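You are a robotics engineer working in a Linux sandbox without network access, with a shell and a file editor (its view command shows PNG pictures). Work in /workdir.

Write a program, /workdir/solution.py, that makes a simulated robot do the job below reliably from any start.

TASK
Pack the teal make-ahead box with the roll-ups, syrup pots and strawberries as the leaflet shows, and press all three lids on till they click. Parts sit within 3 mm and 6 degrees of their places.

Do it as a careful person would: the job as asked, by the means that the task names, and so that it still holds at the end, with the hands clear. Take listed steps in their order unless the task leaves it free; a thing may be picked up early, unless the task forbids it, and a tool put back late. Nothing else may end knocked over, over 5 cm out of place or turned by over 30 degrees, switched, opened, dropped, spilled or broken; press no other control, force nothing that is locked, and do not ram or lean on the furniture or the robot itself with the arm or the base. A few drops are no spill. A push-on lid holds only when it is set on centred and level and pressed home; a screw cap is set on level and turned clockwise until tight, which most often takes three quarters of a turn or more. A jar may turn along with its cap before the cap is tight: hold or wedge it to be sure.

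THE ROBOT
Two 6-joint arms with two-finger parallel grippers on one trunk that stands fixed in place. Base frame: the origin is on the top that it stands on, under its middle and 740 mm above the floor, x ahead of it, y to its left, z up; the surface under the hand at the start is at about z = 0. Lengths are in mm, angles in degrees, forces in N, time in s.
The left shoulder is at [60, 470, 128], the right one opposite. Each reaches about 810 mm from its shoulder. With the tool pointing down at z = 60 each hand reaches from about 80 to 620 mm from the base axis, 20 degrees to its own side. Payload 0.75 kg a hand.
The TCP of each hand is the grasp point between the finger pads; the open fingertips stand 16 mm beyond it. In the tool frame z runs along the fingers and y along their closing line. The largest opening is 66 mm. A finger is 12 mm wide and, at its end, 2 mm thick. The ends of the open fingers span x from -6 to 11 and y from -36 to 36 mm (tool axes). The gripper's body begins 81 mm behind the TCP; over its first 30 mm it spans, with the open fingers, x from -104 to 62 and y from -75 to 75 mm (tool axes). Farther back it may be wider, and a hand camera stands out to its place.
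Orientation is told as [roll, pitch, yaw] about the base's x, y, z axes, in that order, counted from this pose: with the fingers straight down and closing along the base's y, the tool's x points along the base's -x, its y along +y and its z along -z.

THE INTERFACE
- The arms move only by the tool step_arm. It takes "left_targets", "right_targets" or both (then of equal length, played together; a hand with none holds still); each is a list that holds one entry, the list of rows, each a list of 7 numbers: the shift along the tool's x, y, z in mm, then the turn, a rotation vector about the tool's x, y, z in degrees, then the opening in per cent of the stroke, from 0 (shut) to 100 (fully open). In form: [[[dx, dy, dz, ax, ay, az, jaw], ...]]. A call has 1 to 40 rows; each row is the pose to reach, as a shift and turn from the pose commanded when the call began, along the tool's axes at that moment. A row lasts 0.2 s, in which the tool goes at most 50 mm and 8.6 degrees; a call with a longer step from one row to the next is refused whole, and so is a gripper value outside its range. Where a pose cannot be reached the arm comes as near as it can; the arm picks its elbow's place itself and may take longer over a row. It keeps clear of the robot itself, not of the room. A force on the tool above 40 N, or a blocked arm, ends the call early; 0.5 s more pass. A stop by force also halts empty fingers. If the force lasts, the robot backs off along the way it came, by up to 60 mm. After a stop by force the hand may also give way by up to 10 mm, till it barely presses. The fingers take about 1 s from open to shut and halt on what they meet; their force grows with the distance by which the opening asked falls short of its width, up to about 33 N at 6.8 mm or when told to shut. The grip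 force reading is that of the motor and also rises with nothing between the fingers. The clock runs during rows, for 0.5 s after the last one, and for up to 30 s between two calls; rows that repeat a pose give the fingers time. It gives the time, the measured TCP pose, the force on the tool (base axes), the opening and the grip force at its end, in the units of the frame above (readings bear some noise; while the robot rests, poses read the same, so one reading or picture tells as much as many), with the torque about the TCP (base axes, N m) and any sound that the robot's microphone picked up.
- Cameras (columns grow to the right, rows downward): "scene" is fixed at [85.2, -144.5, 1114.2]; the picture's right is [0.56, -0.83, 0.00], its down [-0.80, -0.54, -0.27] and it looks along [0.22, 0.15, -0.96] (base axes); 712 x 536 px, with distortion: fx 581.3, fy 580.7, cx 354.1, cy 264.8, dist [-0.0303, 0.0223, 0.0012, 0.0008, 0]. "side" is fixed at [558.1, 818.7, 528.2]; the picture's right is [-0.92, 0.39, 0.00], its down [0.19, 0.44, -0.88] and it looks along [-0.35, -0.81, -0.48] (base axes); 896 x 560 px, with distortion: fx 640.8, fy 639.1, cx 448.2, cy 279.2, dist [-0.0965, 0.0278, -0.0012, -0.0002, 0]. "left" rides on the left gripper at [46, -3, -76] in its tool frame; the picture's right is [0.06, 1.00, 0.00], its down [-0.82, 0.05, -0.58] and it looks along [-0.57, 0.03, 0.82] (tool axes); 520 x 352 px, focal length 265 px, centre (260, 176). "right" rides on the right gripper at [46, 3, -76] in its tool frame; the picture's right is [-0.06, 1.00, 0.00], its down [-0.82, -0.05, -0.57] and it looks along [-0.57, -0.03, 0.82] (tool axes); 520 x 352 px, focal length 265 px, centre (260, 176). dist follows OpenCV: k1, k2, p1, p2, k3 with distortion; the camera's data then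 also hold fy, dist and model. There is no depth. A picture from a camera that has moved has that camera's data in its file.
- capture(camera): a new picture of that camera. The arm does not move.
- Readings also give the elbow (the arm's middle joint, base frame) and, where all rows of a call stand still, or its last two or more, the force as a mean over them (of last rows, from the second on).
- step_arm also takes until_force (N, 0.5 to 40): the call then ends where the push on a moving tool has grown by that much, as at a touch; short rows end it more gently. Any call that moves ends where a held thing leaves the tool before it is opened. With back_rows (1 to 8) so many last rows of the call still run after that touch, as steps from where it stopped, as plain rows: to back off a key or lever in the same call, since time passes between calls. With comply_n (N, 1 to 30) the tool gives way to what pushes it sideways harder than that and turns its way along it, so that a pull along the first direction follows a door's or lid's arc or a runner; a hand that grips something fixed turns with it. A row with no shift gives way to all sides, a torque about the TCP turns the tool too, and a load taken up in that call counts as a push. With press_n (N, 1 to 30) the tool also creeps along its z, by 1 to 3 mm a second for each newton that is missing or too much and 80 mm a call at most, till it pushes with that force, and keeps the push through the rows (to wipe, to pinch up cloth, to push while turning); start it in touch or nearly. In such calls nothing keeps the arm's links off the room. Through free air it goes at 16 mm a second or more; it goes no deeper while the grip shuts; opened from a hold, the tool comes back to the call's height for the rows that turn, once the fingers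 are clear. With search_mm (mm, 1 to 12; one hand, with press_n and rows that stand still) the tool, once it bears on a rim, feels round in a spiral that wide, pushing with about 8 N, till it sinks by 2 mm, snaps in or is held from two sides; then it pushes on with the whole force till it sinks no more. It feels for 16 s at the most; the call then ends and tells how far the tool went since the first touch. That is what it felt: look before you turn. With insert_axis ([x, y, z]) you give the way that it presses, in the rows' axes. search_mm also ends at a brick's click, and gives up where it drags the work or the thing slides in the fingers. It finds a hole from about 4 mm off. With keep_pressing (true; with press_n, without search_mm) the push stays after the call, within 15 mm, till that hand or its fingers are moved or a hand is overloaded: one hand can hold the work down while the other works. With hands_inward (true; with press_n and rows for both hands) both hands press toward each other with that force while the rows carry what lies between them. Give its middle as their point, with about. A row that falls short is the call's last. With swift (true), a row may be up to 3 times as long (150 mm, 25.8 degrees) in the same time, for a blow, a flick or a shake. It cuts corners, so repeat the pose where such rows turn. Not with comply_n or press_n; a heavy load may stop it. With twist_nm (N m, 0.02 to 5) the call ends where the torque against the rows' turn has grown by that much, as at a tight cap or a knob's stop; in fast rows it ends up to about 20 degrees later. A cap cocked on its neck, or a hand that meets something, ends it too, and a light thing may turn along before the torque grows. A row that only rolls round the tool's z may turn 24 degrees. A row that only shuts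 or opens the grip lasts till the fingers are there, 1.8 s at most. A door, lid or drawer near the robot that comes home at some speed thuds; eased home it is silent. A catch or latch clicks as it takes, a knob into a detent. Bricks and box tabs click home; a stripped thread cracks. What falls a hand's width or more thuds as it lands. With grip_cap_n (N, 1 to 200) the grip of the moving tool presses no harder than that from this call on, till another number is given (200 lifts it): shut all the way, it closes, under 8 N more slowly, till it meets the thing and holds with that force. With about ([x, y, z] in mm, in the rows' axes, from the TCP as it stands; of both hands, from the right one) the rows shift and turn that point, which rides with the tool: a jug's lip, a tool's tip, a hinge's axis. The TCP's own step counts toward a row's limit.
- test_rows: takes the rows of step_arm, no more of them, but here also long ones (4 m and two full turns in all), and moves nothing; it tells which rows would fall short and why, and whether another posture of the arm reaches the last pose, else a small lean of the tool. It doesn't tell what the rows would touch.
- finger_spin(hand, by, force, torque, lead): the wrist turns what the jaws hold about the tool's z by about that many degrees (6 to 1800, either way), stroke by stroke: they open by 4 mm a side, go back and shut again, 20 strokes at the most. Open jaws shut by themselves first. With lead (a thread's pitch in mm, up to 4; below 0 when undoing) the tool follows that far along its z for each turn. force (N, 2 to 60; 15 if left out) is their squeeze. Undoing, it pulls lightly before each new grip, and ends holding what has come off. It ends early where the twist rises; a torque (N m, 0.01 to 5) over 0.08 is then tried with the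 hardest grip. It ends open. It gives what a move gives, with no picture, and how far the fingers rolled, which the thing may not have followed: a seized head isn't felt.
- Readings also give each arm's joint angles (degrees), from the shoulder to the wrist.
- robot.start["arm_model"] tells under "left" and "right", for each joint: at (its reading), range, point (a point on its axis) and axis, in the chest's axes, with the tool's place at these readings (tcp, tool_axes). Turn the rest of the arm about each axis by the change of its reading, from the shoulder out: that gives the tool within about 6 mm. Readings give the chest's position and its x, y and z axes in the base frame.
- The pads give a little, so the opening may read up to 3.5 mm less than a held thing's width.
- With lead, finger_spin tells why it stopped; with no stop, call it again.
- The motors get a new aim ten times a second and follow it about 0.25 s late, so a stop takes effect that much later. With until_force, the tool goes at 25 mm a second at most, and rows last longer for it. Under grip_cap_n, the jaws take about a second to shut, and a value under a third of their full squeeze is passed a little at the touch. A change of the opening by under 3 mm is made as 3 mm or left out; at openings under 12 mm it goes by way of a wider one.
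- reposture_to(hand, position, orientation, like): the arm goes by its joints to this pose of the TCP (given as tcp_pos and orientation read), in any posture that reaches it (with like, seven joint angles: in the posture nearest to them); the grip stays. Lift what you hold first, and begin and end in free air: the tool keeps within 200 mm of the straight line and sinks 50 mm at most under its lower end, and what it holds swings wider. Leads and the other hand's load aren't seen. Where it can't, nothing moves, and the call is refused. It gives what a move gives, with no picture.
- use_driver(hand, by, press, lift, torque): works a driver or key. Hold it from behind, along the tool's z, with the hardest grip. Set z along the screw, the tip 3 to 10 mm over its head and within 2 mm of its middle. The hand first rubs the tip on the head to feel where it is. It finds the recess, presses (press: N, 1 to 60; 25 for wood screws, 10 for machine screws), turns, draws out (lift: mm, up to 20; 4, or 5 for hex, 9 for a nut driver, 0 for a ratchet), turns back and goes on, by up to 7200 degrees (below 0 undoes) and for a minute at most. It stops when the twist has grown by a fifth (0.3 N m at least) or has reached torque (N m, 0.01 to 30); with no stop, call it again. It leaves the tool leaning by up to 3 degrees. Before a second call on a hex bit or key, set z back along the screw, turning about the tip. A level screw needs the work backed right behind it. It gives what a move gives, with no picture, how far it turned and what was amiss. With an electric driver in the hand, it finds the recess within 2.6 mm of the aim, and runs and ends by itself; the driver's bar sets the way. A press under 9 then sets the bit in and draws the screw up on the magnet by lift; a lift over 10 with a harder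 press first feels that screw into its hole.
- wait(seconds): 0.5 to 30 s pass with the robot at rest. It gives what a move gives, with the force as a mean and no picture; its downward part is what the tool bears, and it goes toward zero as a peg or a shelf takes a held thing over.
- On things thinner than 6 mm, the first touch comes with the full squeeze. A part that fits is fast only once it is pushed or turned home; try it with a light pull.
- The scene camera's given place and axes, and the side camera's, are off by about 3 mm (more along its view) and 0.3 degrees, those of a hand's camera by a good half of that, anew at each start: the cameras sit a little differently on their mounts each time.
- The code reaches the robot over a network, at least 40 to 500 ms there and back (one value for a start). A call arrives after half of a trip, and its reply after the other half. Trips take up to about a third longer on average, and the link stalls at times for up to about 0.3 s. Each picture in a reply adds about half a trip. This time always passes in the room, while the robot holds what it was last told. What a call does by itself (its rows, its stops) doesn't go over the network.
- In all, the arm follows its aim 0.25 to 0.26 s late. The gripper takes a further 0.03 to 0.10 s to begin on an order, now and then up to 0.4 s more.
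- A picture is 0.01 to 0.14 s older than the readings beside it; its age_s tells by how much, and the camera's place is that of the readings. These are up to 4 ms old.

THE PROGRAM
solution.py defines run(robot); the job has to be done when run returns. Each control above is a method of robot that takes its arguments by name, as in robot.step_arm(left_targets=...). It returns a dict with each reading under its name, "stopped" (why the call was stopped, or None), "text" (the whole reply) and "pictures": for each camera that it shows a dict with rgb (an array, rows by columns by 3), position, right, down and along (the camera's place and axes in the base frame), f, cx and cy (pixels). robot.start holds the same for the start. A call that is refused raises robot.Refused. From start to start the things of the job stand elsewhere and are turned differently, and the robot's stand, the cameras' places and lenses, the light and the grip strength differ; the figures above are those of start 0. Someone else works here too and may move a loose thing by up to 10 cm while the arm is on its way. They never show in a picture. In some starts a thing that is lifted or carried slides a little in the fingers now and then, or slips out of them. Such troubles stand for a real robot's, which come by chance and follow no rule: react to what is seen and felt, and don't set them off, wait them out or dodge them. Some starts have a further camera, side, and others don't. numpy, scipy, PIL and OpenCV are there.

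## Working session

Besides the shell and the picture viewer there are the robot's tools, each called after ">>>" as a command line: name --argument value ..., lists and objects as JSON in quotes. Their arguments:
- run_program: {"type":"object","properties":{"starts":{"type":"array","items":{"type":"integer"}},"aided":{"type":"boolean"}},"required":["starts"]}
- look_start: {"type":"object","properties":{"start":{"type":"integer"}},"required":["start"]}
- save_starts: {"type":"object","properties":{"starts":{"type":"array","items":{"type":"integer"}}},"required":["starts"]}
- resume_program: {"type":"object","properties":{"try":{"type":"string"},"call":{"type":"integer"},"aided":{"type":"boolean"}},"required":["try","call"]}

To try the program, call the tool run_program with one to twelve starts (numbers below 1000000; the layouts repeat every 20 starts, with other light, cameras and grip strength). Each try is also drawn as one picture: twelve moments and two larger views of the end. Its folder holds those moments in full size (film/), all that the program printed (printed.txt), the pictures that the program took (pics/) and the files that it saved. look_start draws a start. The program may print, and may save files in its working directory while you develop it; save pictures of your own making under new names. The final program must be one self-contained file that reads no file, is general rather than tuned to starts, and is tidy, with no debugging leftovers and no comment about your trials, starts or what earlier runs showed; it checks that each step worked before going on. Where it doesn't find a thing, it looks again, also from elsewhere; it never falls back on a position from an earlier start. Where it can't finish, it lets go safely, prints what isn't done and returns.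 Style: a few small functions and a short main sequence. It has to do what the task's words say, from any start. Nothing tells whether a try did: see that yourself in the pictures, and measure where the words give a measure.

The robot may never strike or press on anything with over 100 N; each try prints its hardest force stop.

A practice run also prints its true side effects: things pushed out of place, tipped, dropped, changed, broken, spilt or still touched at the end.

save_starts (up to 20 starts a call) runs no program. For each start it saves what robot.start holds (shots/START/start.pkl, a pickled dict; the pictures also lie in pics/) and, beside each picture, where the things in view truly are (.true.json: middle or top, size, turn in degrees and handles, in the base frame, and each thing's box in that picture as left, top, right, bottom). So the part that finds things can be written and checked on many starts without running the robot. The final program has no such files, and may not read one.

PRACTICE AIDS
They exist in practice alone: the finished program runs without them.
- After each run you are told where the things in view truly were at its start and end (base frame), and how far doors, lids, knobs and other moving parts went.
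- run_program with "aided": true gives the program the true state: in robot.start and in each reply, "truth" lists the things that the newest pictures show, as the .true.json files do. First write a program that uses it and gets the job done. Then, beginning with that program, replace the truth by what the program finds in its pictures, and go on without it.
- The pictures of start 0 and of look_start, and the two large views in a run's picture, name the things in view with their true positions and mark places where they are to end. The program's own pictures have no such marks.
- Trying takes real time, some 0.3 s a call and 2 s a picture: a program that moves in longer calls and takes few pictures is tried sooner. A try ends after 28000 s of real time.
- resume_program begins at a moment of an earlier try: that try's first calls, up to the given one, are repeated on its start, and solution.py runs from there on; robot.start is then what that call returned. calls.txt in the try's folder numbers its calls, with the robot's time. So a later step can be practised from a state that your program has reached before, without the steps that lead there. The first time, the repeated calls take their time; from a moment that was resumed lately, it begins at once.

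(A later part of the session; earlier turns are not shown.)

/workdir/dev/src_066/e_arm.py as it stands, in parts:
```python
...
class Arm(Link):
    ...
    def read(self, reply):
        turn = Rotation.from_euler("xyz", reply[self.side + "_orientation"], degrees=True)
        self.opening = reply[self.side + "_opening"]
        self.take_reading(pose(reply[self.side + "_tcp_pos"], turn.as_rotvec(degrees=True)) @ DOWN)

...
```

```bash
cd /workdir; sed -n 632,700p runs/067_start241/trace.txt | cut -c1-260
```

```text
  #502 t=882 r (241.7 -77.5 95.2 | -105.0 tilt 0.5) o65.8 F[-1.6, -1.4, -0.6] g0.1    miss [-1.4  1.  -0.8]
LOOK 186 #503 right 0.5s: box <0.82/0.83/1 0.81/0.83/0>; syrup pot ?? <->; pot lid <0.85/0.86/1 0.88/0.89/0>
LOOK 187 #504 left 0.5s: box <0.96/0.84/2 0.95/0.83/0>; roll-up ?? <0.50/0.50/1>; syrup pot ?? <->
CHECK pot lid True offset [0.36 0.82 0.47] tries 1 rel [ 0.1  0.4  0.6  0.5 -0.1 14.9] TRUE in box (82.0 48.0 29.8 | 60.0 tilt 0.0) 0
-- fill pot lid
-- approach pot lid right
  #505 t=886 l (219.7 111.4 212.5 | 69.8 tilt 31.7) o66.0 F[1.4, -2.3, 0.9] g0.0    miss [-2.  -0.   1.3]
  #506 t=890 r (231.4 -457.9 117.1 | -164.8 tilt 0.0) o65.8 F[1.7, 0.1, 1.1] g0.0    miss [-0.9 -1.6  1.3]
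LOOK 188 #507 right 0.1s: pot lid <1.00/1.00/2 1.00/1.00/0>
  #508 t=892 r (267.3 -448.8 95.2 | -165.4 tilt 0.3) o65.8 F[-1.2, 0.2, -0.5] g0.2    miss [ 1.3 -1.3 -0.8]
LOOK 189 #509 right 0.1s: pot lid <1.00/0.99/0 1.00/0.99/0>
CHECK pot lid False offset [383.18 -26.5    0.01] tries 0 rel [373.4 -86.1 -26.5  -0.   -0.   59.6]
-- grasp pot lid right
  #510 t=893 r (267.8 -448.9 95.3 | -165.4 tilt 0.3) o65.8 F[-1.6, -0.3, -0.7] g0.1   
  #511 t=897 r (264.6 -448.2 36.1 | -164.9 tilt 0.2) o65.8 F[0.7, 0.5, 1.2] g0.1 {'until_force': 15}   miss [-1.5 -0.6  0.3]
LOOK 190 #512 right 0.1s: pot lid <1.00/1.00/1 1.00/1.00/0>
  #513 t=899 r (266.5 -448.1 23.7 | -164.7 tilt 0.1) o65.8 F[-0.1, 0.0, 1.5] g0.0 {'until_force': 15}   miss [ 0.4 -0.4  1. ]
  #514 t=904 r (266.5 -450.4 22.6 | -165.8 tilt 0.1) o52.8 F[1.2, -2.2, 1.5] g4.6 {'grip_cap_n': 8}  
PRINT Setback: the pot lid is not where it was

-- recover
  #515 t=906 r (266.1 -448.4 22.8 | -165.3 tilt 0.1) o61.8 F[0.8, -0.2, 1.5] g0.1   
  #516 t=907 r (268.8 -448.0 35.8 | -165.6 tilt 0.3) o61.8 F[-0.1, 0.0, -3.1] g0.0    miss [2.7 0.4 0. ]
  #517 t=910 r (267.8 -457.2 105.3 | -167.0 tilt 1.1) o61.8 F[-0.1, 0.0, -2.0] g0.1   
  #518 t=912 r (268.1 -463.4 175.7 | -168.5 tilt 1.4) o61.8 F[0.9, 0.0, -2.0] g0.1   
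  #519 t=917 r (286.6 -347.5 217.1 | 76.3 tilt 6.8) o65.8 F[-1.1, -1.6, -1.5] g0.0    miss [ 1.2 -1.1 -1.2]
LOOK 191 #520 right 0.2s: SOUGHT pot lid (263.5 -448.3 4.3 | 0.0 tilt 0.0)
  #521 t=918 r (276.2 -346.4 212.5 | 81.2 tilt 7.2) o65.8 F[2.7, 1.3, 1.3] g0.1    miss [-0.3 -1.7 -0. ]
LOOK 192 #522 right 0.2s: SOUGHT pot lid (263.5 -448.4 4.4 | 0.0 tilt 0.0)
-- approach pot lid right
  #523 t=925 r (233.4 -438.3 116.5 | 165.0 tilt 0.3) o65.8 F[1.7, 0.9, 0.9] g0.0    miss [0.8 1.8 0.6]
LOOK 193 #524 right 0.1s: pot lid <1.00/1.00/1 1.00/1.00/0>
  #525 t=926 r (263.6 -450.6 96.6 | 165.2 tilt 0.2) o65.8 F[-1.9, -0.7, -1.1] g0.0    miss [-2.4 -0.8  0.6]
LOOK 194 #526 right 0.1s: pot lid <1.00/1.00/0 1.00/1.00/0>
CHECK pot lid False offset [383.69 -26.4    0.01] tries 0 rel [373.8 -86.5 -26.4   0.   -0.   59.6]
-- grasp pot lid right
  #527 t=928 r (263.9 -450.6 96.7 | 165.2 tilt 0.1) o65.8 F[-1.9, 0.4, -0.6] g0.0   
  #528 t=931 r (265.3 -449.8 35.0 | 164.7 tilt 0.3) o65.8 F[0.5, 0.0, 1.9] g0.0 {'until_force': 15}   miss [-0.6 -0.1 -0.9]
LOOK 195 #529 right 0.1s: pot lid <1.00/0.99/1 1.00/0.99/0>
  #530 t=933 r (266.2 -449.1 22.6 | 165.0 tilt 0.1) o65.8 F[1.5, -0.7, 1.7] g0.0 {'until_force': 15}   miss [ 0.3  0.5 -0.2]
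  #531 t=939 r (265.0 -451.4 21.5 | 165.5 tilt 0.1) o53.2 F[-0.2, -2.7, 4.2] g6.5 {'grip_cap_n': 8}  
PRINT Setback: the pot lid is not where it was

-- recover
  #532 t=940 r (265.1 -449.6 21.4 | 165.0 tilt 0.1) o62.3 F[0.4, 0.6, 1.4] g0.0   
  #533 t=942 r (266.6 -449.6 35.3 | 165.1 tilt 0.4) o62.3 F[-0.7, -1.5, -1.7] g0.0    miss [1.6 0.  0.8]
  #534 t=944 r (266.8 -456.5 106.1 | 164.1 tilt 0.9) o62.3 F[0.0, 0.0, -1.8] g0.1   
  #535 t=946 r (266.2 -462.0 175.2 | 162.5 tilt 1.3) o62.3 F[0.0, 0.0, -1.1] g0.2   
  #536 t=950 r (287.1 -348.3 216.6 | 75.9 tilt 7.1) o66.0 F[-1.1, -1.5, -1.4] g0.1    miss [ 1.6 -1.5 -1.7]
LOOK 196 #537 right 0.2s: SOUGHT pot lid (262.8 -447.7 4.3 | 0.0 tilt 0.0)
  #538 t=952 r (276.1 -345.8 213.9 | 80.9 tilt 7.0) o66.0 F[1.8, 0.0, 1.2] g0.1    miss [ 0.5 -1.8  1.3]
LOOK 197 #539 right 0.2s: SOUGHT pot lid (262.4 -447.9 4.4 | -0.0 tilt 0.0)
-- approach pot lid right
  #540 t=956 r (252.7 -416.1 114.9 | 104.8 tilt 0.2) o66.0 F[2.3, 0.5, 0.7] g0.0    miss [-1.5  0.8 -1. ]
LOOK 198 #541 right 0.1s: pot lid <1.00/0.99/0 1.00/0.99/0>
  #542 t=958 r (262.6 -451.5 96.3 | 105.1 tilt 0.2) o66.0 F[-0.7, -0.2, 0.8] g0.0    miss [-0.4 -0.5  0.3]
LOOK 199 #543 right 0.1s: pot lid <0.98/0.98/1 0.98/0.98/0>
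CHECK pot lid False offset [382.79 -26.33   0.02] tries 0 rel [372.8 -86.9 -26.3  -0.   -0.   59.6]
-- grasp pot lid right
  #544 t=960 r (262.4 -451.5 96.0 | 105.0 tilt 0.2) o66.0 F[1.3, 0.6, 1.6] g0.0   
  #545 t=963 r (262.7 -452.3 35.6 | 105.2 tilt 0.2) o66.0 F[-0.3, 0.1, 0.9] g0.0 {'until_force': 15}   miss [-0.3 -1.1 -0.4]
LOOK 200 #546 right 0.1s: pot lid <1.00/1.00/2 1.00/1.00/1>
  #547 t=965 r (263.7 -451.5 22.5 | 104.6 tilt 0.1) o66.0 F[-0.6, -0.4, 1.4] g0.1 {'until_force': 15}   miss [ 0.6 -0.4 -0.3]
  #548 t=967 r (263.4 -451.6 21.3 | 104.7 tilt 0.1) o48.0 F[0.7, -1.0, 2.7] g8.9 {'grip_cap_n': 8}  
  #549 t=969 r (265.5 -452.1 47.2 | 104.2 tilt 0.3) o48.0 F[-0.3, -0.2, -1.5] g8.7    miss [ 2.1 -0.5  0.9]
LOOK 201 #550 right 0.1s: pot lid <0.99/0.98/2 0.99/0.99/0>
-- insert pot lid right
-- carry pot lid right
  #551 t=972 r (266.0 -452.4 118.5 | 104.0 tilt 0.5) o48.0 F[0.0, 0.5, -2.6] g8.7    miss [1.2 0.5 0.8]
```

```bash
cd /workdir; cat dev/src/g_job.py
```

```text
# ---------------------------------------------------------------- finding

STATIONS = [(x, y, 10) for x, n in ((120, 2), (260, 3), (400, 3)) for y in 150 * np.arange(-n, n + 1)]
VIEWS = [(40, 42, 290), (0, 55, 350), (-36, 55, 350), (-40, 42, 290)]     # swerve, slant and distance


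def visit(room, arm, target, *view):
    """Points a hand's camera at a target as well as it can, the other hand being out of the way."""
    other, tool = room.other(arm), arm.overview(target, *view)
    if apart(other.pose, tool) < 280:
        other.park()
    arm.jaw = STROKE
    if arm.strain(tool) < 1.3:
        with suppress(Setback):
            arm.travel(tool)


def spot(room, thing, target, swerves=(0,)):
    """Looks for a thing round a point, with the free hand that gets there best and as much broadside on as it can."""
    arm = min(room.free_arms(), key=lambda arm: arm.strain(arm.overview(target)))
    slants = [abs(wrap(heading(arm.overview(target, swerve)) - heading(thing.place()), 180)) for swerve in swerves]
    visit(room, arm, target, swerves[np.argmax(slants)])
    return room.look(arm.side, thing)[thing]


def whereabouts(room, thing):
    """Points at which to seek a lost thing: its last place, those that the scene camera hints at, the whole table."""
    last = (*thing.place()[:2, 3], 10)
    if thing.place()[2, 3] > -50:
        yield last
    for arm in room.arms.values():
        arm.park()
    hints = [sighting.place for sighting in room.sightings(room.capture("scene"), thing)[:3]]
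    thing.hunches = thing.hunches[:1] + hints
    yield from (hint[:3, 3] for hint in hints)
    yield from sorted(STATIONS, key=lambda station: norm(np.subtract(station, last)))


def confirm(room, thing):
    """Seeks a thing that has just been sighted afresh from another side, till two looks agree or it is gone."""
    for swerves in ((40, -40), (15, -15), (40, -40)):
        first = thing.place()
        thing.hunches = [] if thing.perched else [first]
        thing.lose()
        if not spot(room, thing, first[:3, 3], swerves) or apart(first, thing.place()) < 40:
            return


def find(room, thing):
    """Seeks a thing if it is lost."""
    for arm in room.arms.values():
        load = room.load(arm)
        if load and not thing.known and not room.look(room.other(arm).side, thing)[thing] and load.kind is LID:
            put_back(room, arm)
    targets = whereabouts(room, thing)
    while not thing.known:
        target = next(targets, None)
        if target is None:
            raise Stuck(f"the {thing.kind.name} is nowhere to be seen")
        if spot(room, thing, target):
            confirm(room, thing)


def calibrate(room, arm):
    """Looks at the box from several sides, till each of them agrees with the others."""
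    agreed = 0
    for view in VIEWS * 3:
        find(room, room.box)
        visit(room, arm, carried(room.box.place(), (0, 0, 30)), *view)
        agreed = agreed + 1 if room.calibrate_arm(arm) else 1
        if agreed == len(VIEWS):
            return


def check_find(room, thing):
    """Has a find from above borne out from near by, and a plate also broadside on, which shows where it ends."""
    if thing.known and thing.kind.plate:
        thing.loosen(variances(10, 0, 0, 0, 0, 0))
    if thing.known and (thing.rough or thing.kind.plate):
        if not spot(room, thing, thing.place()[:3, 3], (50, -50) if thing.kind.plate else (0,)):
            thing.lose()


def survey(room):
    """Finds the things from above, calibrates the arms, and checks each find."""
    for arm in room.arms.values():
        arm.park()
        room.calibrate_mount(arm.side)
    room.look("scene", *room.things)
    for arm in room.arms.values():
        calibrate(room, arm)
        visit(room, arm, room.box.place()[:3, 3] + np.multiply(SHOULDERS[arm.side], (0, 0.65, 0)))
        room.look(arm.side)
        arm.park()
    for thing in room.things:
        if thing.kind is not TRAY:
            check_find(room, thing)
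            find(room, thing)


# ---------------------------------------------------------------- planning

CLEAR = 80                # at this height the fingertips pass over everything
CARRY = 100               # how high the underside of a carried thing is


@dataclass(eq=False)
class Seat:
    """Where a part belongs, on the part in the seat base or else on the table."""

    kind: Kind
    base: object
    pose: np.ndarray
    meet: float           # from this far above it, the part may touch something
    drop: float = -1      # this far above it, the part is let go
    shy: float = 0        # how much higher than elsewhere the fingers take it here
    cant: float = 0       # how far it is let go tilted about x, against the side to which it is apt to roll
    widest: float = STROKE  # how far the fingers may open as they let it go
    play: float = 3       # how far it may lie off sideways
    stress: tuple = (1, 1)  # how much a miss along x and along y counts
    snaps: bool = False
    thing: Thing = None
    lead: tuple = (0, 0)  # how far it is aimed off, against the misses so far
    tries: int = 0
    done: bool = False

    def leeway(self):
        """Half of the way from a loose base to its own place."""
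        loose = self.base and self.base.drop > 0
        return (self.base.place() - self.base.thing.place())[:2, 3] / 2 if loose else np.zeros(2)

    def place(self):
        """Its pose in the room; where its base lies off its own place, it meets that halfway."""
        if not self.base:
            return self.pose
        return level(*self.leeway()) @ upright(self.base.thing.place(), 0) @ self.pose

    def bases(self):
        return [*self.base.bases(), self.base.thing] if self.base else []

    def jostle(self):
        """Allows for what it stands on having been nudged."""
        for base in self.bases():
            base.loosen(base.kind.doubt(0.8, 0, 0))

    def goal(self, turn=0, height=0):
        """The pose in which the part is held here."""
        return self.place() @ level(*self.lead, height, turn) @ pose(turn=(self.cant, 0, 0))

    def tool(self, turn, height=0):
        return self.goal(turn, height) @ inv(self.thing.pose)

    def offset(self):
        """How far the part is off: sideways, upward at its highest end, and in angle."""
        kind, T = self.kind, inv(self.place()) @ self.thing.place()
        cosine = max(min(level(yaw=turn)[:3, k] @ T[:3, k] for k in kind.axes) for turn in kind.turns)
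        ends = kind.shape.bounds[-1, :2] * (1, 2 in kind.axes)
        angle = np.degrees(np.arccos(min(cosine, 1)))
        aside = abs(T[:2, 3]) + abs(self.leeway() @ self.place()[:2, :2])
        return np.array([norm(aside * self.stress), T[2, 3] + abs(T[2, :2]) @ ends, angle])

    def aim_off(self):
        """Makes up for a small miss the next time."""
        miss = (inv(self.place()) @ self.thing.place())[:2, 3] * np.minimum(self.stress, 1) ** 2
        if norm(miss) < 4:
            self.lead = np.clip(self.lead - 0.6 * miss, -2, 2)

    def filled(self, margin=0):
        limits = np.add((self.play, 3.5, 4.5), np.multiply((0.15, 0, 0.3), self.tries)) + margin
        return (self.offset() < limits).all() and not self.thing.rolled()

    def nearly_filled(self):
        return self.drop > 0 and (self.offset() < (15, 4, 35)).all()

    def upset(self):
        """Whether the empty box has been moved well away, or a part is gone or, lying loose, has been nudged."""
        if not self.base:
            return self.done and not self.thing.bears() and not self.filled(15)
        return self.done and not (self.thing.known and (self.drop < 0 or self.filled(0.35)))


def free_spot(room):
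    """The place for the box, clear of other things, where both hands reach it best."""
    slab = Shape([BOX.shape.bounds], 8)
    spots = [level(x, y, 0, -90) for x, y in product(range(175, 330, 5), range(-65, 130, 5))]
    spots.sort(key=lambda spot: apart(spot, level(195, 5)))
    return next((spot for spot in spots if room.gaps(slab, spot, room.box).min() > 12), upright(room.box.place(), 0))


def elbow_room(room, thing, tool, jaw):
    """How near the hand comes to the neighbours of a thing."""
    return room.gaps(hand_shape(round(jaw)), tool, thing).min()


def jaw_for(room, thing, tool):
    """The widest opening round a thing that its neighbours allow."""
    jaws = np.minimum(thing.kind.girth(inv(thing.place()) @ tool) + np.array([16, 12, 9, 6, 4]), STROKE)
    crowding = np.array([np.maximum(2 - room.gaps(hand_shape(round(jaw)), tool, thing), 0).sum() for jaw in jaws])
    return jaws[np.argmax(crowding <= crowding.min() + 0.3)]


def awkwardness(room, arm, thing, tool, girth):
    strain = max(arm.strain(tool), arm.strain(raised(tool, CARRY)))
    if strain > 1.3:
        return 10 * strain
    gaps = np.array([elbow_room(room, thing, tool, girth + more) for more in (-2, 7)])
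    return strain ** 4 + (np.maximum(5 - gaps, 0) ** 2).sum() / 60


def swerve_cost(arm, A, B):
    """A small cost for how far the wrist rolls between two tool poses."""
    return abs(joint_angles(arm.side, A)[5] - joint_angles(arm.side, B)[5]) / 1500


def options(room, thing, goal, fishing):
    """The cost of each arm and grip for taking a part from where it is to a goal."""
    for arm, grip in product(room.free_arms(), thing.kind.grips(fishing)):
        grips, girth = [level(yaw=turn) @ grip for turn in thing.kind.turns], thing.kind.girth(grip)
        ends = [(awkwardness(room, arm, thing, goal @ grip, girth), goal @ grip) for grip in grips]
        ends = sorted(ends, key=lambda end: end[0])[:4]
        for grip in grips:
            tool = upright(thing.place()) @ grip
            cost = min(cost + swerve_cost(arm, tool, end) for cost, end in ends)
            cost += awkwardness(room, arm, thing, tool, girth)
            cost += apart(tool, arm.pose) / 2000 + swerve_cost(arm, arm.pose, tool) / 2
            cost += 0.3 * sum(norm(twist(inv(tool) @ failed) * (3, 3, 3, 1, 1, 1)) < 20 for failed in thing.tried)
            off_centre = thing.kind.soft and abs(carried(grip, PAD)[0]) > 5
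            yield cost + 0.2 * norm(grip[:2, 2]) + 0.15 * off_centre, arm, grip


def plan(room, seat):
    """The best arm and grip, and whether they take the part to its seat or only out of the box, to start afresh."""
    thing = seat.thing
    plans = [] if thing.rolled() else [(*option, True) for option in options(room, thing, seat.goal(), False)]
    if thing.rolled() or thing.parent and thing.origin is not None and seat.offset()[0] > 4:
        plans += [(cost + 2, *way, False) for cost, *way in options(room, thing, thing.origin @ inv(thing.keel), True)]
    return min(plans, key=lambda option: option[0])[1:]


# ---------------------------------------------------------------- handling

def backed(tool, height):
    """The tool drawn back along its axis till its tips are at least this high."""
    return tool @ pose((0, 0, max(0, height - carried(tool, PAD)[2]) / tool[2, 2]))


def above(thing, grip, height):
    """The pose of the open hand that looks at a thing on its way to a grip."""
    return backed(upright(thing.place()) @ grip, height) @ pose((thing.kind.peek, 0, 0))


def watch(room, arm, seat, busy=None):
    """Posts a hand where it sees a seat from the side; parks it if it holds something or would be in the way."""
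    target, out = (*seat.place()[:2, 3], 50), np.sign(SHOULDERS[arm.side][1])
    post = min((arm.viewpoint(target, -yaw * out, 55, 350) for yaw in (110, 118, 126)),
               key=lambda tool: max(arm.strain(tool), 1.1))
    if room.load(arm) or arm.strain(post) > 1.3 or busy is not None and apart(post, busy) < 150:
        arm.park()
    elif norm(arm.miss(post)) > 25:
        arm.jaw = STROKE
        arm.travel(post)


def inspect(room, arm, seat, verdict=None):
    """Measures a part at its seat with the hand over it and with the other one.

    Tells whether the part is seen, plainly missing (False) or neither, counting in an earlier verdict.
    """
    part, bases = seat.thing, seat.bases()
    near = room.look(arm.side, *bases, part)
    far = room.look(room.other(arm).side, *bases, *[part] * (part.held() or not near.get(part)))
    verdict = either(verdict, near.get(part), far.get(part))
    if part.held():
        feel(arm, part)
        verdict = either(verdict, room.measure(room.shots[arm.side], part))
        if verdict is False or part.pose[2, 2] > -0.82:
            give_up_hold(room, arm)
    hidden = part.kind is LID and room.box.covers(part.place())
    insist(room.box, hidden or either(near.get(room.box), far.get(room.box)) is not False)
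    return verdict


def either(*verdicts):
    return max((verdict for verdict in verdicts if verdict is not None), default=None)


def insist(thing, there):
    if not there:
        thing.lose()
        raise Setback(f"the {thing.kind.name} is not where it was")


def feel(arm, thing):
    if not thing.kind.fills(arm.opening):
        raise Setback(f"the {thing.kind.name} is not between the fingers")


def approach(room, arm, seat, grip):
    """Brings the open hand over a part and measures it, from high and from low."""
    thing = seat.thing
    thing.tried.append(upright(thing.place()) @ grip)
    hover = backed(thing.tried[-1], thing.span_z()[1] + 85)
    watch(room, room.other(arm), seat, hover)
    arm.jaw = STROKE
    arm.travel(min(hover @ pose((35, 0, 0)), hover, key=lambda tool: max(arm.strain(tool), 0.9)))
    verdict = room.look(arm.side, *thing.ancestors(), thing)[thing]
    insist(thing, verdict or thing.parent)
    arm.move(above(thing, grip, max(CLEAR, thing.span_z()[1] + 18)))
    if thing.parent:
        insist(thing, inspect(room, arm, seat, verdict) is not False)
    else:
        insist(thing, room.look(arm.side, thing)[thing])


def grasp(room, arm, thing, grip):
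    """Closes the hand on the thing below it."""
    kind, tool = thing.kind, upright(thing.place()) @ grip
    arm.set_jaw(jaw_for(room, thing, tool))
    arm.move(above(thing, grip, thing.span_z()[1] + 5), pace=8, until_force=15)
    insist(thing, room.look(arm.side, thing)[thing] is not False)
    if kind is BERRY:
        room.note_seeds(arm.side, thing)
    tool = upright(thing.place()) @ grip
    arm.move(tool, pace=5, touch=True, until_force=15)
    if norm(arm.miss(tool)) > 4.5:
        raise Setback(f"the fingers do not get round the {kind.name}")
    arm.set_jaw(0, grip_cap_n=kind.squeeze)
    insist(thing, kind.fills(arm.opening))
    if thing.origin is None or not (thing.parent or thing.perched):
        thing.origin = upright(thing.place())
    thing.hold(arm, grip)


def pick_up(room, arm, thing, grip):
    grasp(room, arm, thing, grip)
    arm.move(raised(arm.pose, 25), pace=6, touch=True)
    feel(arm, thing)
    room.look(arm.side, thing)


def wiggle(arm, goal, radius):
    """Circles the tips round a goal, by the wrist alone."""
    angles = np.arange(1, 13) * np.pi / 5
    sizes = np.degrees(radius / 240) * np.r_[0.5, np.ones(9), 0.5, 0]
    turns = sizes[:, None] * np.c_[np.sin(angles), np.cos(angles), 2 * np.sin(1.5 * angles)]
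    arm.move(*[goal @ pose((0, 0, -WRIST)) @ pose(turn=turn) @ pose((0, 0, WRIST)) for turn in turns], touch=True)


def carry(room, arm, seat):
    """Brings the part in a hand just over its seat; gives the turn in which it will go in."""
    thing = seat.thing
    turn = min(seat.kind.turns, key=lambda turn: awkwardness(room, arm, thing, seat.tool(turn), seat.kind.width)
               + swerve_cost(arm, arm.pose, seat.tool(turn)))
    top = CARRY - seat.pose[2, 3] - seat.kind.bottom
    arm.move(raised(arm.pose, max(0, CARRY - thing.span_z()[0])), pace=10, touch=True)
    aside = [220 * np.sign(SHOULDERS[arm.side][1])] * (seat.kind is LID)    # the lid will hide the box
    for y in [*aside, 0]:
        arm.move(level(y=y) @ seat.tool(turn, top), pace=15)
        watch(room, room.other(arm), seat)
        inspect(room, arm, seat)
    thing.hunches = [seat.place() @ level(yaw=turn)]
    for height in (seat.meet + 14, seat.meet + 4):
        arm.move(seat.tool(turn, min(height, top)), pace=6)
    inspect(room, arm, seat)
    return turn


def lower(room, arm, seat, turn, height):
    """Takes the part in a hand down to a height over its seat, wiggling it if it catches."""
    for radius in (0, 1, 1.8, 2.6, 3.4):
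        goal = seat.tool(turn, height)
        if apart(goal, arm.within_reach(goal)) > 5:
            give_up_hold(room, arm)
        if radius:
            wiggle(arm, goal, radius)
        else:
            arm.move(goal, pace=3, touch=True)
        arm.steer(goal)
        if height > seat.meet:
            return
        if radius or height > seat.meet - 6.5 or height == seat.drop > 0:
            seat.jostle()
            inspect(room, arm, seat)
        if not seat.base or seat.offset()[1] < max(height, 1.5) + 1.5 + 1.5 * seat.tries:
            return
    raise Setback(f"the {seat.kind.name} does not go in")


def insert(room, arm, seat):
    """Takes the part in a hand to its seat and lowers it in, in steps too short to push hard."""
    seat.tries = min(seat.tries + 1, 4)
    turn = carry(room, arm, seat)
    for height in [seat.meet + 2, *np.arange(seat.meet - 5.5, seat.drop + 1, -7), seat.drop]:
        lower(room, arm, seat, turn, height)
        if seat.drop < 0 and height < seat.meet and seat.offset()[0] > seat.play + 0.5 + 0.5 * seat.tries:
            raise Setback(f"the {seat.kind.name} goes in beside its slot")
    if seat.drop > 0:
        arm.settle(seat.tool(turn, seat.drop))
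    leave(room, arm, seat)


def open_up(arm, jaw):
    """Opens the fingers and lifts them a little; gives the pose in which they opened.

    If they wedge themselves between ribs, they shut again and open a little higher up.
    """
    jaw = max(jaw, arm.opening + 3.2)
    arm.set_jaw(jaw)
    low = arm.pose
    arm.move(low @ pose((0, 0, -13)), pace=4, touch=True)
    if arm.opening < arm.jaw - 1.2:
        arm.move(low, pace=3, touch=True)
        arm.set_jaw(0)
        arm.move(raised(low, 5), pace=3, touch=True)
        arm.set_jaw(jaw)
    return low


def stroke(arm, berry, depth):
    """Draws the fingertips over the top of a berry so that it rolls back; gives the way that it should have gone."""
    place, turn = berry.place(), np.radians((4, 3, 0) - twist(berry.keel)[3:])
    way = place[:3, :3] @ np.cross(turn, (0, 0, BERRY.top / 2))
    start = pose(carried(place, BERRY_CROWN) - way / 2 - carried(arm.pose, PAD)) @ arm.pose
    end = pose(2 * way) @ start
    arm.set_jaw(4)
    arm.move(raised(start, 6), pace=8)
    arm.move(raised(start, -depth), pace=2, touch=True)
    arm.move(raised(end, -depth), raised(end, 10), pace=1.5, touch=True)
    return way


def roll_back(room, arm, berry):
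    """Looks whether a berry has rolled over as it was let go, and strokes it back, more firmly each time."""
    lookout, jaw = arm.pose, arm.jaw
    room.check_seeds(arm.side, berry, 0.8)
    for depth in (2.5, 3.5, 4.5):
        if not berry.rolled():
            return
        place, keel, way = berry.place(), berry.keel, stroke(arm, berry, depth)
        arm.move(lookout, pace=8)
        arm.set_jaw(jaw)
        for guess in (pose(way) @ place, place):
            berry.rest(guess, BERRY.doubt(2.5, 0.8, 0.8), berry.parent)
            berry.keel = keel
            if room.check_seeds(arm.side, berry, 1.1):
                break
    berry.tumbles += berry.rolled()


def let_go(room, arm, thing, z, base=None, widest=STROKE):
    """Opens the fingers round a thing, which settles at about the height z, and draws them back."""
    place = open_up(arm, min(jaw_for(room, thing, arm.pose), widest)) @ thing.pose
    doubt = BOX.doubt(3, 0.3, 0.15) if thing is room.box else thing.kind.doubt(1.2, 0.8, 0.8)
    thing.rest(upright(place, z), doubt, base)
    arm.move(backed(arm.pose, max(CLEAR, thing.span_z()[1] + 18)), pace=8, touch=True)
    if thing.kind is BERRY and thing.tumbles < 3:
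        roll_back(room, arm, thing)


def leave(room, arm, seat):
    let_go(room, arm, seat.thing, seat.pose[2, 3], seat.base and seat.base.thing, seat.widest)
    seat.jostle()


def shift(room, arm, seat, grip):
    """Moves a part that lies loose in its seat to its place."""
    if seat.tries > 1:
        seat.aim_off()
    seat.tries = min(seat.tries + 1, 4)
    grasp(room, arm, seat.thing, raised(grip, seat.shy))
    turn = min(seat.kind.turns, key=lambda turn: abs(wrap(heading(seat.tool(turn)) - heading(arm.pose))))
    arm.move(raised(arm.pose, 3.5), seat.tool(turn, 3.5), pace=2, touch=True)
    seat.jostle()
    inspect(room, arm, seat)
    arm.settle(seat.tool(turn, min(seat.drop, 3)))
    leave(room, arm, seat)


def put_back(room, arm):
    """Sets what a hand holds down where it lay outside the box."""
    thing = room.load(arm)
    tool, height = thing.origin @ inv(thing.pose), arm.pose[2, 3] + CARRY - thing.span_z()[0]
    arm.travel(raised(tool, 25), height, pace=10, touch=True)
    arm.move(tool, pace=5, touch=True)
    let_go(room, arm, thing, thing.origin[2, 3])


def give_up_hold(room, arm):
    """Puts back a part that has tipped in the fingers, so that it can be taken afresh."""
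    name = room.load(arm).kind.name
    put_back(room, arm)
    raise Setback(f"the {name} has tipped in the fingers")


def press(room, arm, seat):
    """Presses on the middle of a lid with the shut fingers, harder and harder till it clicks."""
    lid = seat.thing
    tools = [level(*carried(lid.place(), (0, 0, lid.kind.top)), yaw) @ DOWN @ pose(-np.array(PAD)) for yaw in ROUND]
    tool = min(tools, key=lambda tool: max(arm.strain(tool), 0.7) + swerve_cost(arm, arm.pose, tool)
               - elbow_room(room, lid, tool, 8) / 50)
    arm.set_jaw(8, grip_cap_n=200)
    arm.move(backed(tool, lid.span_z()[1] + 40))
    if arm.opening > 11:
        raise Setback("the fingers do not shut")
    arm.move(raised(tool, 4), pace=6)
    arm.move(raised(tool, -3), pace=3, touch=True)
    for force in (20, 26, 30):
        if not arm.clicked:
            arm.send([arm.aim] * 25, press_n=force)
    arm.draw_back(80)
    seat.jostle()
    return arm.clicked


def recover(room):
    """After a setback: notes what has left the fingers, and draws low hands back."""
    for arm in [*room.arms.values()] * 2:
        thing = room.load(arm)
        with suppress(Setback):
            if thing and thing.kind.fills(arm.opening):
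                arm.set_jaw(0)
            if thing and not thing.kind.fills(arm.opening):
                thing.lose()
            if carried(arm.pose, PAD)[2] < CLEAR + 15:
                if arm.jaw == 0 and not room.load(arm):
                    open_up(arm, arm.opening + 9)
                arm.draw_back(70)


def attempt(room, seat):
    """Takes the next step toward filling a seat."""
    thing = seat.thing
    find(room, thing)
    if thing.held():
        return insert(room, thing.parent, seat)
    arm, grip, direct = plan(room, seat)
    approach(room, arm, seat, grip)
    if seat.filled():
        seat.done = not seat.snaps or room.clicked()
        if seat.done or press(room, arm, seat):
            return
        arm, grip, direct = plan(room, seat)
        approach(room, arm, seat, grip)
    if direct and seat.nearly_filled():
        return shift(room, arm, seat, grip)
    pick_up(room, arm, thing, grip)
    return insert(room, arm, seat) if direct else put_back(room, arm)


def fill(room, seat, taken):
    """Gets a part that isn't taken into a seat, trying again after setbacks."""
    spare = [thing for thing in room.things if thing.kind is seat.kind and thing not in taken]
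    seat.thing = seat.thing or min(spare, key=lambda thing: (not thing.known, apart(thing.place(), seat.place())))
    seat.done = False
    for arm in room.arms.values():
        arm.clicked = False
    for _ in range(14):
        try:
            find(room, room.box)
            if seat.base and seat.base.upset():
                fill(room, seat.base, taken)
            attempt(room, seat)
        except Setback as trouble:
            print("Setback:", trouble)
            recover(room)
        if seat.done:
            seat.thing.tried, seat.lead = [], (0, 0)
            return
    raise Stuck(f"the {seat.kind.name} could not be put in place")


# ---------------------------------------------------------------- the job

def leaflet():
    """The seats in the leaflet's order."""
    box = Seat(BOX, None, level(), 10, play=15)
    rack = Seat(RACK, box, level(-54.5, 0.3, 4.3), 51.7, drop=2.5, shy=2.5, play=0.85, stress=(0.65, 1.1),
                lead=(0.6, 0))
    pots = [Seat(POT, box, level(83, y, 4.4), 6.6) for y in (47, -47)]
    return [box, Seat(LONG, box, level(8, 0, 4, 90), 38.5, play=2, stress=(0.5, 1)),
            Seat(SHORT, box, level(61.1, 0, 4), 38.5, play=2, stress=(0.5, 1)), rack,
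            *[Seat(ROLL, rack, level(0, y, 20.5), 9, drop=3, shy=3, play=1.8, stress=(1, 0.5)) for y in CRADLES],
            *pots, *[Seat(CAP, pot, level(z=30.8), 6.2, snaps=True) for pot in pots],
            *[Seat(BERRY, box, level(36.1, y, 4, 90), 9, drop=5.4, shy=6, cant=11, widest=44.2, play=2,
                   lead=(-0.2, 0.6)) for y in (47, -47)],
            Seat(LID, box, level(z=49), 7, play=6, snaps=True)]


def review(room, seats):
    """Measures what lies in the box once more, with each hand from above."""
    parts, verdicts = [seat for seat in seats if seat.base and seat.done], []
    for arm in room.arms.values():
        visit(room, arm, carried(room.box.place(), (0, 0, 30)), 0, 20, 240)
        verdicts.append(room.look(arm.side, room.box, *[seat.thing for seat in parts if seat.drop > 0]))
    for seat in parts:
        if seat.kind is not POT and either(*[seen.get(seat.thing) for seen in verdicts]) is False:
            seat.thing.lose()


def finish(room):
    """Sets down whatever is still held, and parks the hands."""
    for arm in room.arms.values():
        try:
            if room.load(arm):
                put_back(room, arm)
            arm.park()
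        except Setback as trouble:
            print("Setback:", trouble)


def run(robot):
    room, seats = Room(robot), leaflet()
    try:
        survey(room)
        seats[0].pose = free_spot(room)
        for seat in seats:
            if seat.kind is LID:
                review(room, seats)
            for due in chain(filter(Seat.upset, seats), [seat]):
                fill(room, due, [other.thing for other in seats])
    except (Setback, Stuck) as trouble:
        print("Stopped:", trouble)
    finish(room)
    undone = [seat.kind.name for seat in seats if not seat.done]
    print("Not done: " + ", ".join(undone) if undone else "The box is packed and its three lids have clicked.")
```

```bash
cd /workdir; cat dev/src/*.py > solution.py; cp solution.py dev/final_068.py; python3 -c "import ast;ast.parse(open('solution.py').read())"; grep -n "def set_jaw" -A32 dev/src/e_arm.py; grep -n "#27[01] \|#28[67] " -A0 runs/067_start241/trace.txt | cut -c1-200; grep -n "" runs/067_start241/calls.txt | sed -n 275,300p | cut -c1-220
```

```text
225:    def set_jaw(self, jaw, **options):
226-        self.jaw = float(np.clip(jaw, 0, STROKE))
227-        self.send([self.aim] * 2, **options)
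228-
229-    def viewpoint(self, target, yaw, slant, distance):
230-        """The tool pose whose camera looks at a point along the heading yaw, slant off the plumb line."""
231-        camera = level(*target, yaw) @ pose(turn=(0, -slant, 0)) @ pose((0, 0, distance))
232-        return camera @ pose(turn=(0, 23, 0)) @ DOWN @ pose(-self.mount[:3, 3])
233-
234-    def overview(self, target, swerve=0, slant=30, distance=320):
235-        """An easy viewpoint on a point, about this far round from the line from the shoulder, and off side walls."""
236-        x, y, _ = np.subtract(target, SHOULDERS[self.side])
237-        yaws = np.degrees(np.arctan2(y, x)) + swerve + np.array([0, -30, 30, -70, 70, -110, 110, -145, 145])
238-        tools = [self.viewpoint(target, yaw, tilt, distance) for tilt in (slant, max(slant, 50)) for yaw in yaws]
239-        costs = [max(self.strain(tool), 0.8) + (abs(carried(tool, HAND_SKIN)[:, 1]).max() > 575) for tool in tools]
240-        return tools[np.argmin(costs + np.repeat((0, 0.25), len(yaws)))]
241-
242-    def park(self):
243-        out = np.sign(SHOULDERS[self.side][1])
244-        self.travel(level(250, 490 * out, 250, -50 * out) @ DOWN)
336:  #270 t=470 l (370.9 190.6 33.3 | 89.7 tilt 17.1) o40.7 F[-2.5, 1.7, 0.7] g0.1 {'until_force': 15}   miss [0.7 0.9 0.7]
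337:  #271 t=476 l (369.2 188.1 32.2 | 89.7 tilt 16.9) o31.7 F[-2.7, 2.1, 1.6] g1.1 {'grip_cap_n': 1.5}  
--
358:  #286 t=507 l (369.5 199.3 33.1 | 89.8 tilt 16.7) o42.0 F[-1.4, 1.3, 0.9] g0.1 {'until_force': 15}   miss [-0.7  0.5 -0.8]
359:  #287 t=513 l (368.4 197.1 33.0 | 89.9 tilt 16.9) o29.5 F[-2.3, 2.1, 0.9] g0.7 {'grip_cap_n': 1.5}  
275:275 484.4 s step_arm
276:276 484.6 s capture
277:277 488.9 s step_arm
278:278 489.1 s capture
279:279 496.7 s step_arm
280:280 496.9 s capture
281:281 498.6 s step_arm
282:282 498.8 s capture
283:283 501.5 s step_arm
284:284 504.2 s step_arm
285:285 504.4 s capture
286:286 506.8 s step_arm
287:287 512.7 s step_arm
288:288 514.0 s step_arm
289:289 515.7 s step_arm
290:290 517.8 s step_arm
291:291 521.1 s step_arm
292:292 521.4 s capture
293:293 525.7 s step_arm
294:294 525.9 s capture
295:295 533.3 s step_arm
296:296 533.5 s capture
297:297 535.3 s step_arm
298:298 535.5 s capture
299:299 538.3 s step_arm
300:300 541.0 s step_arm
```

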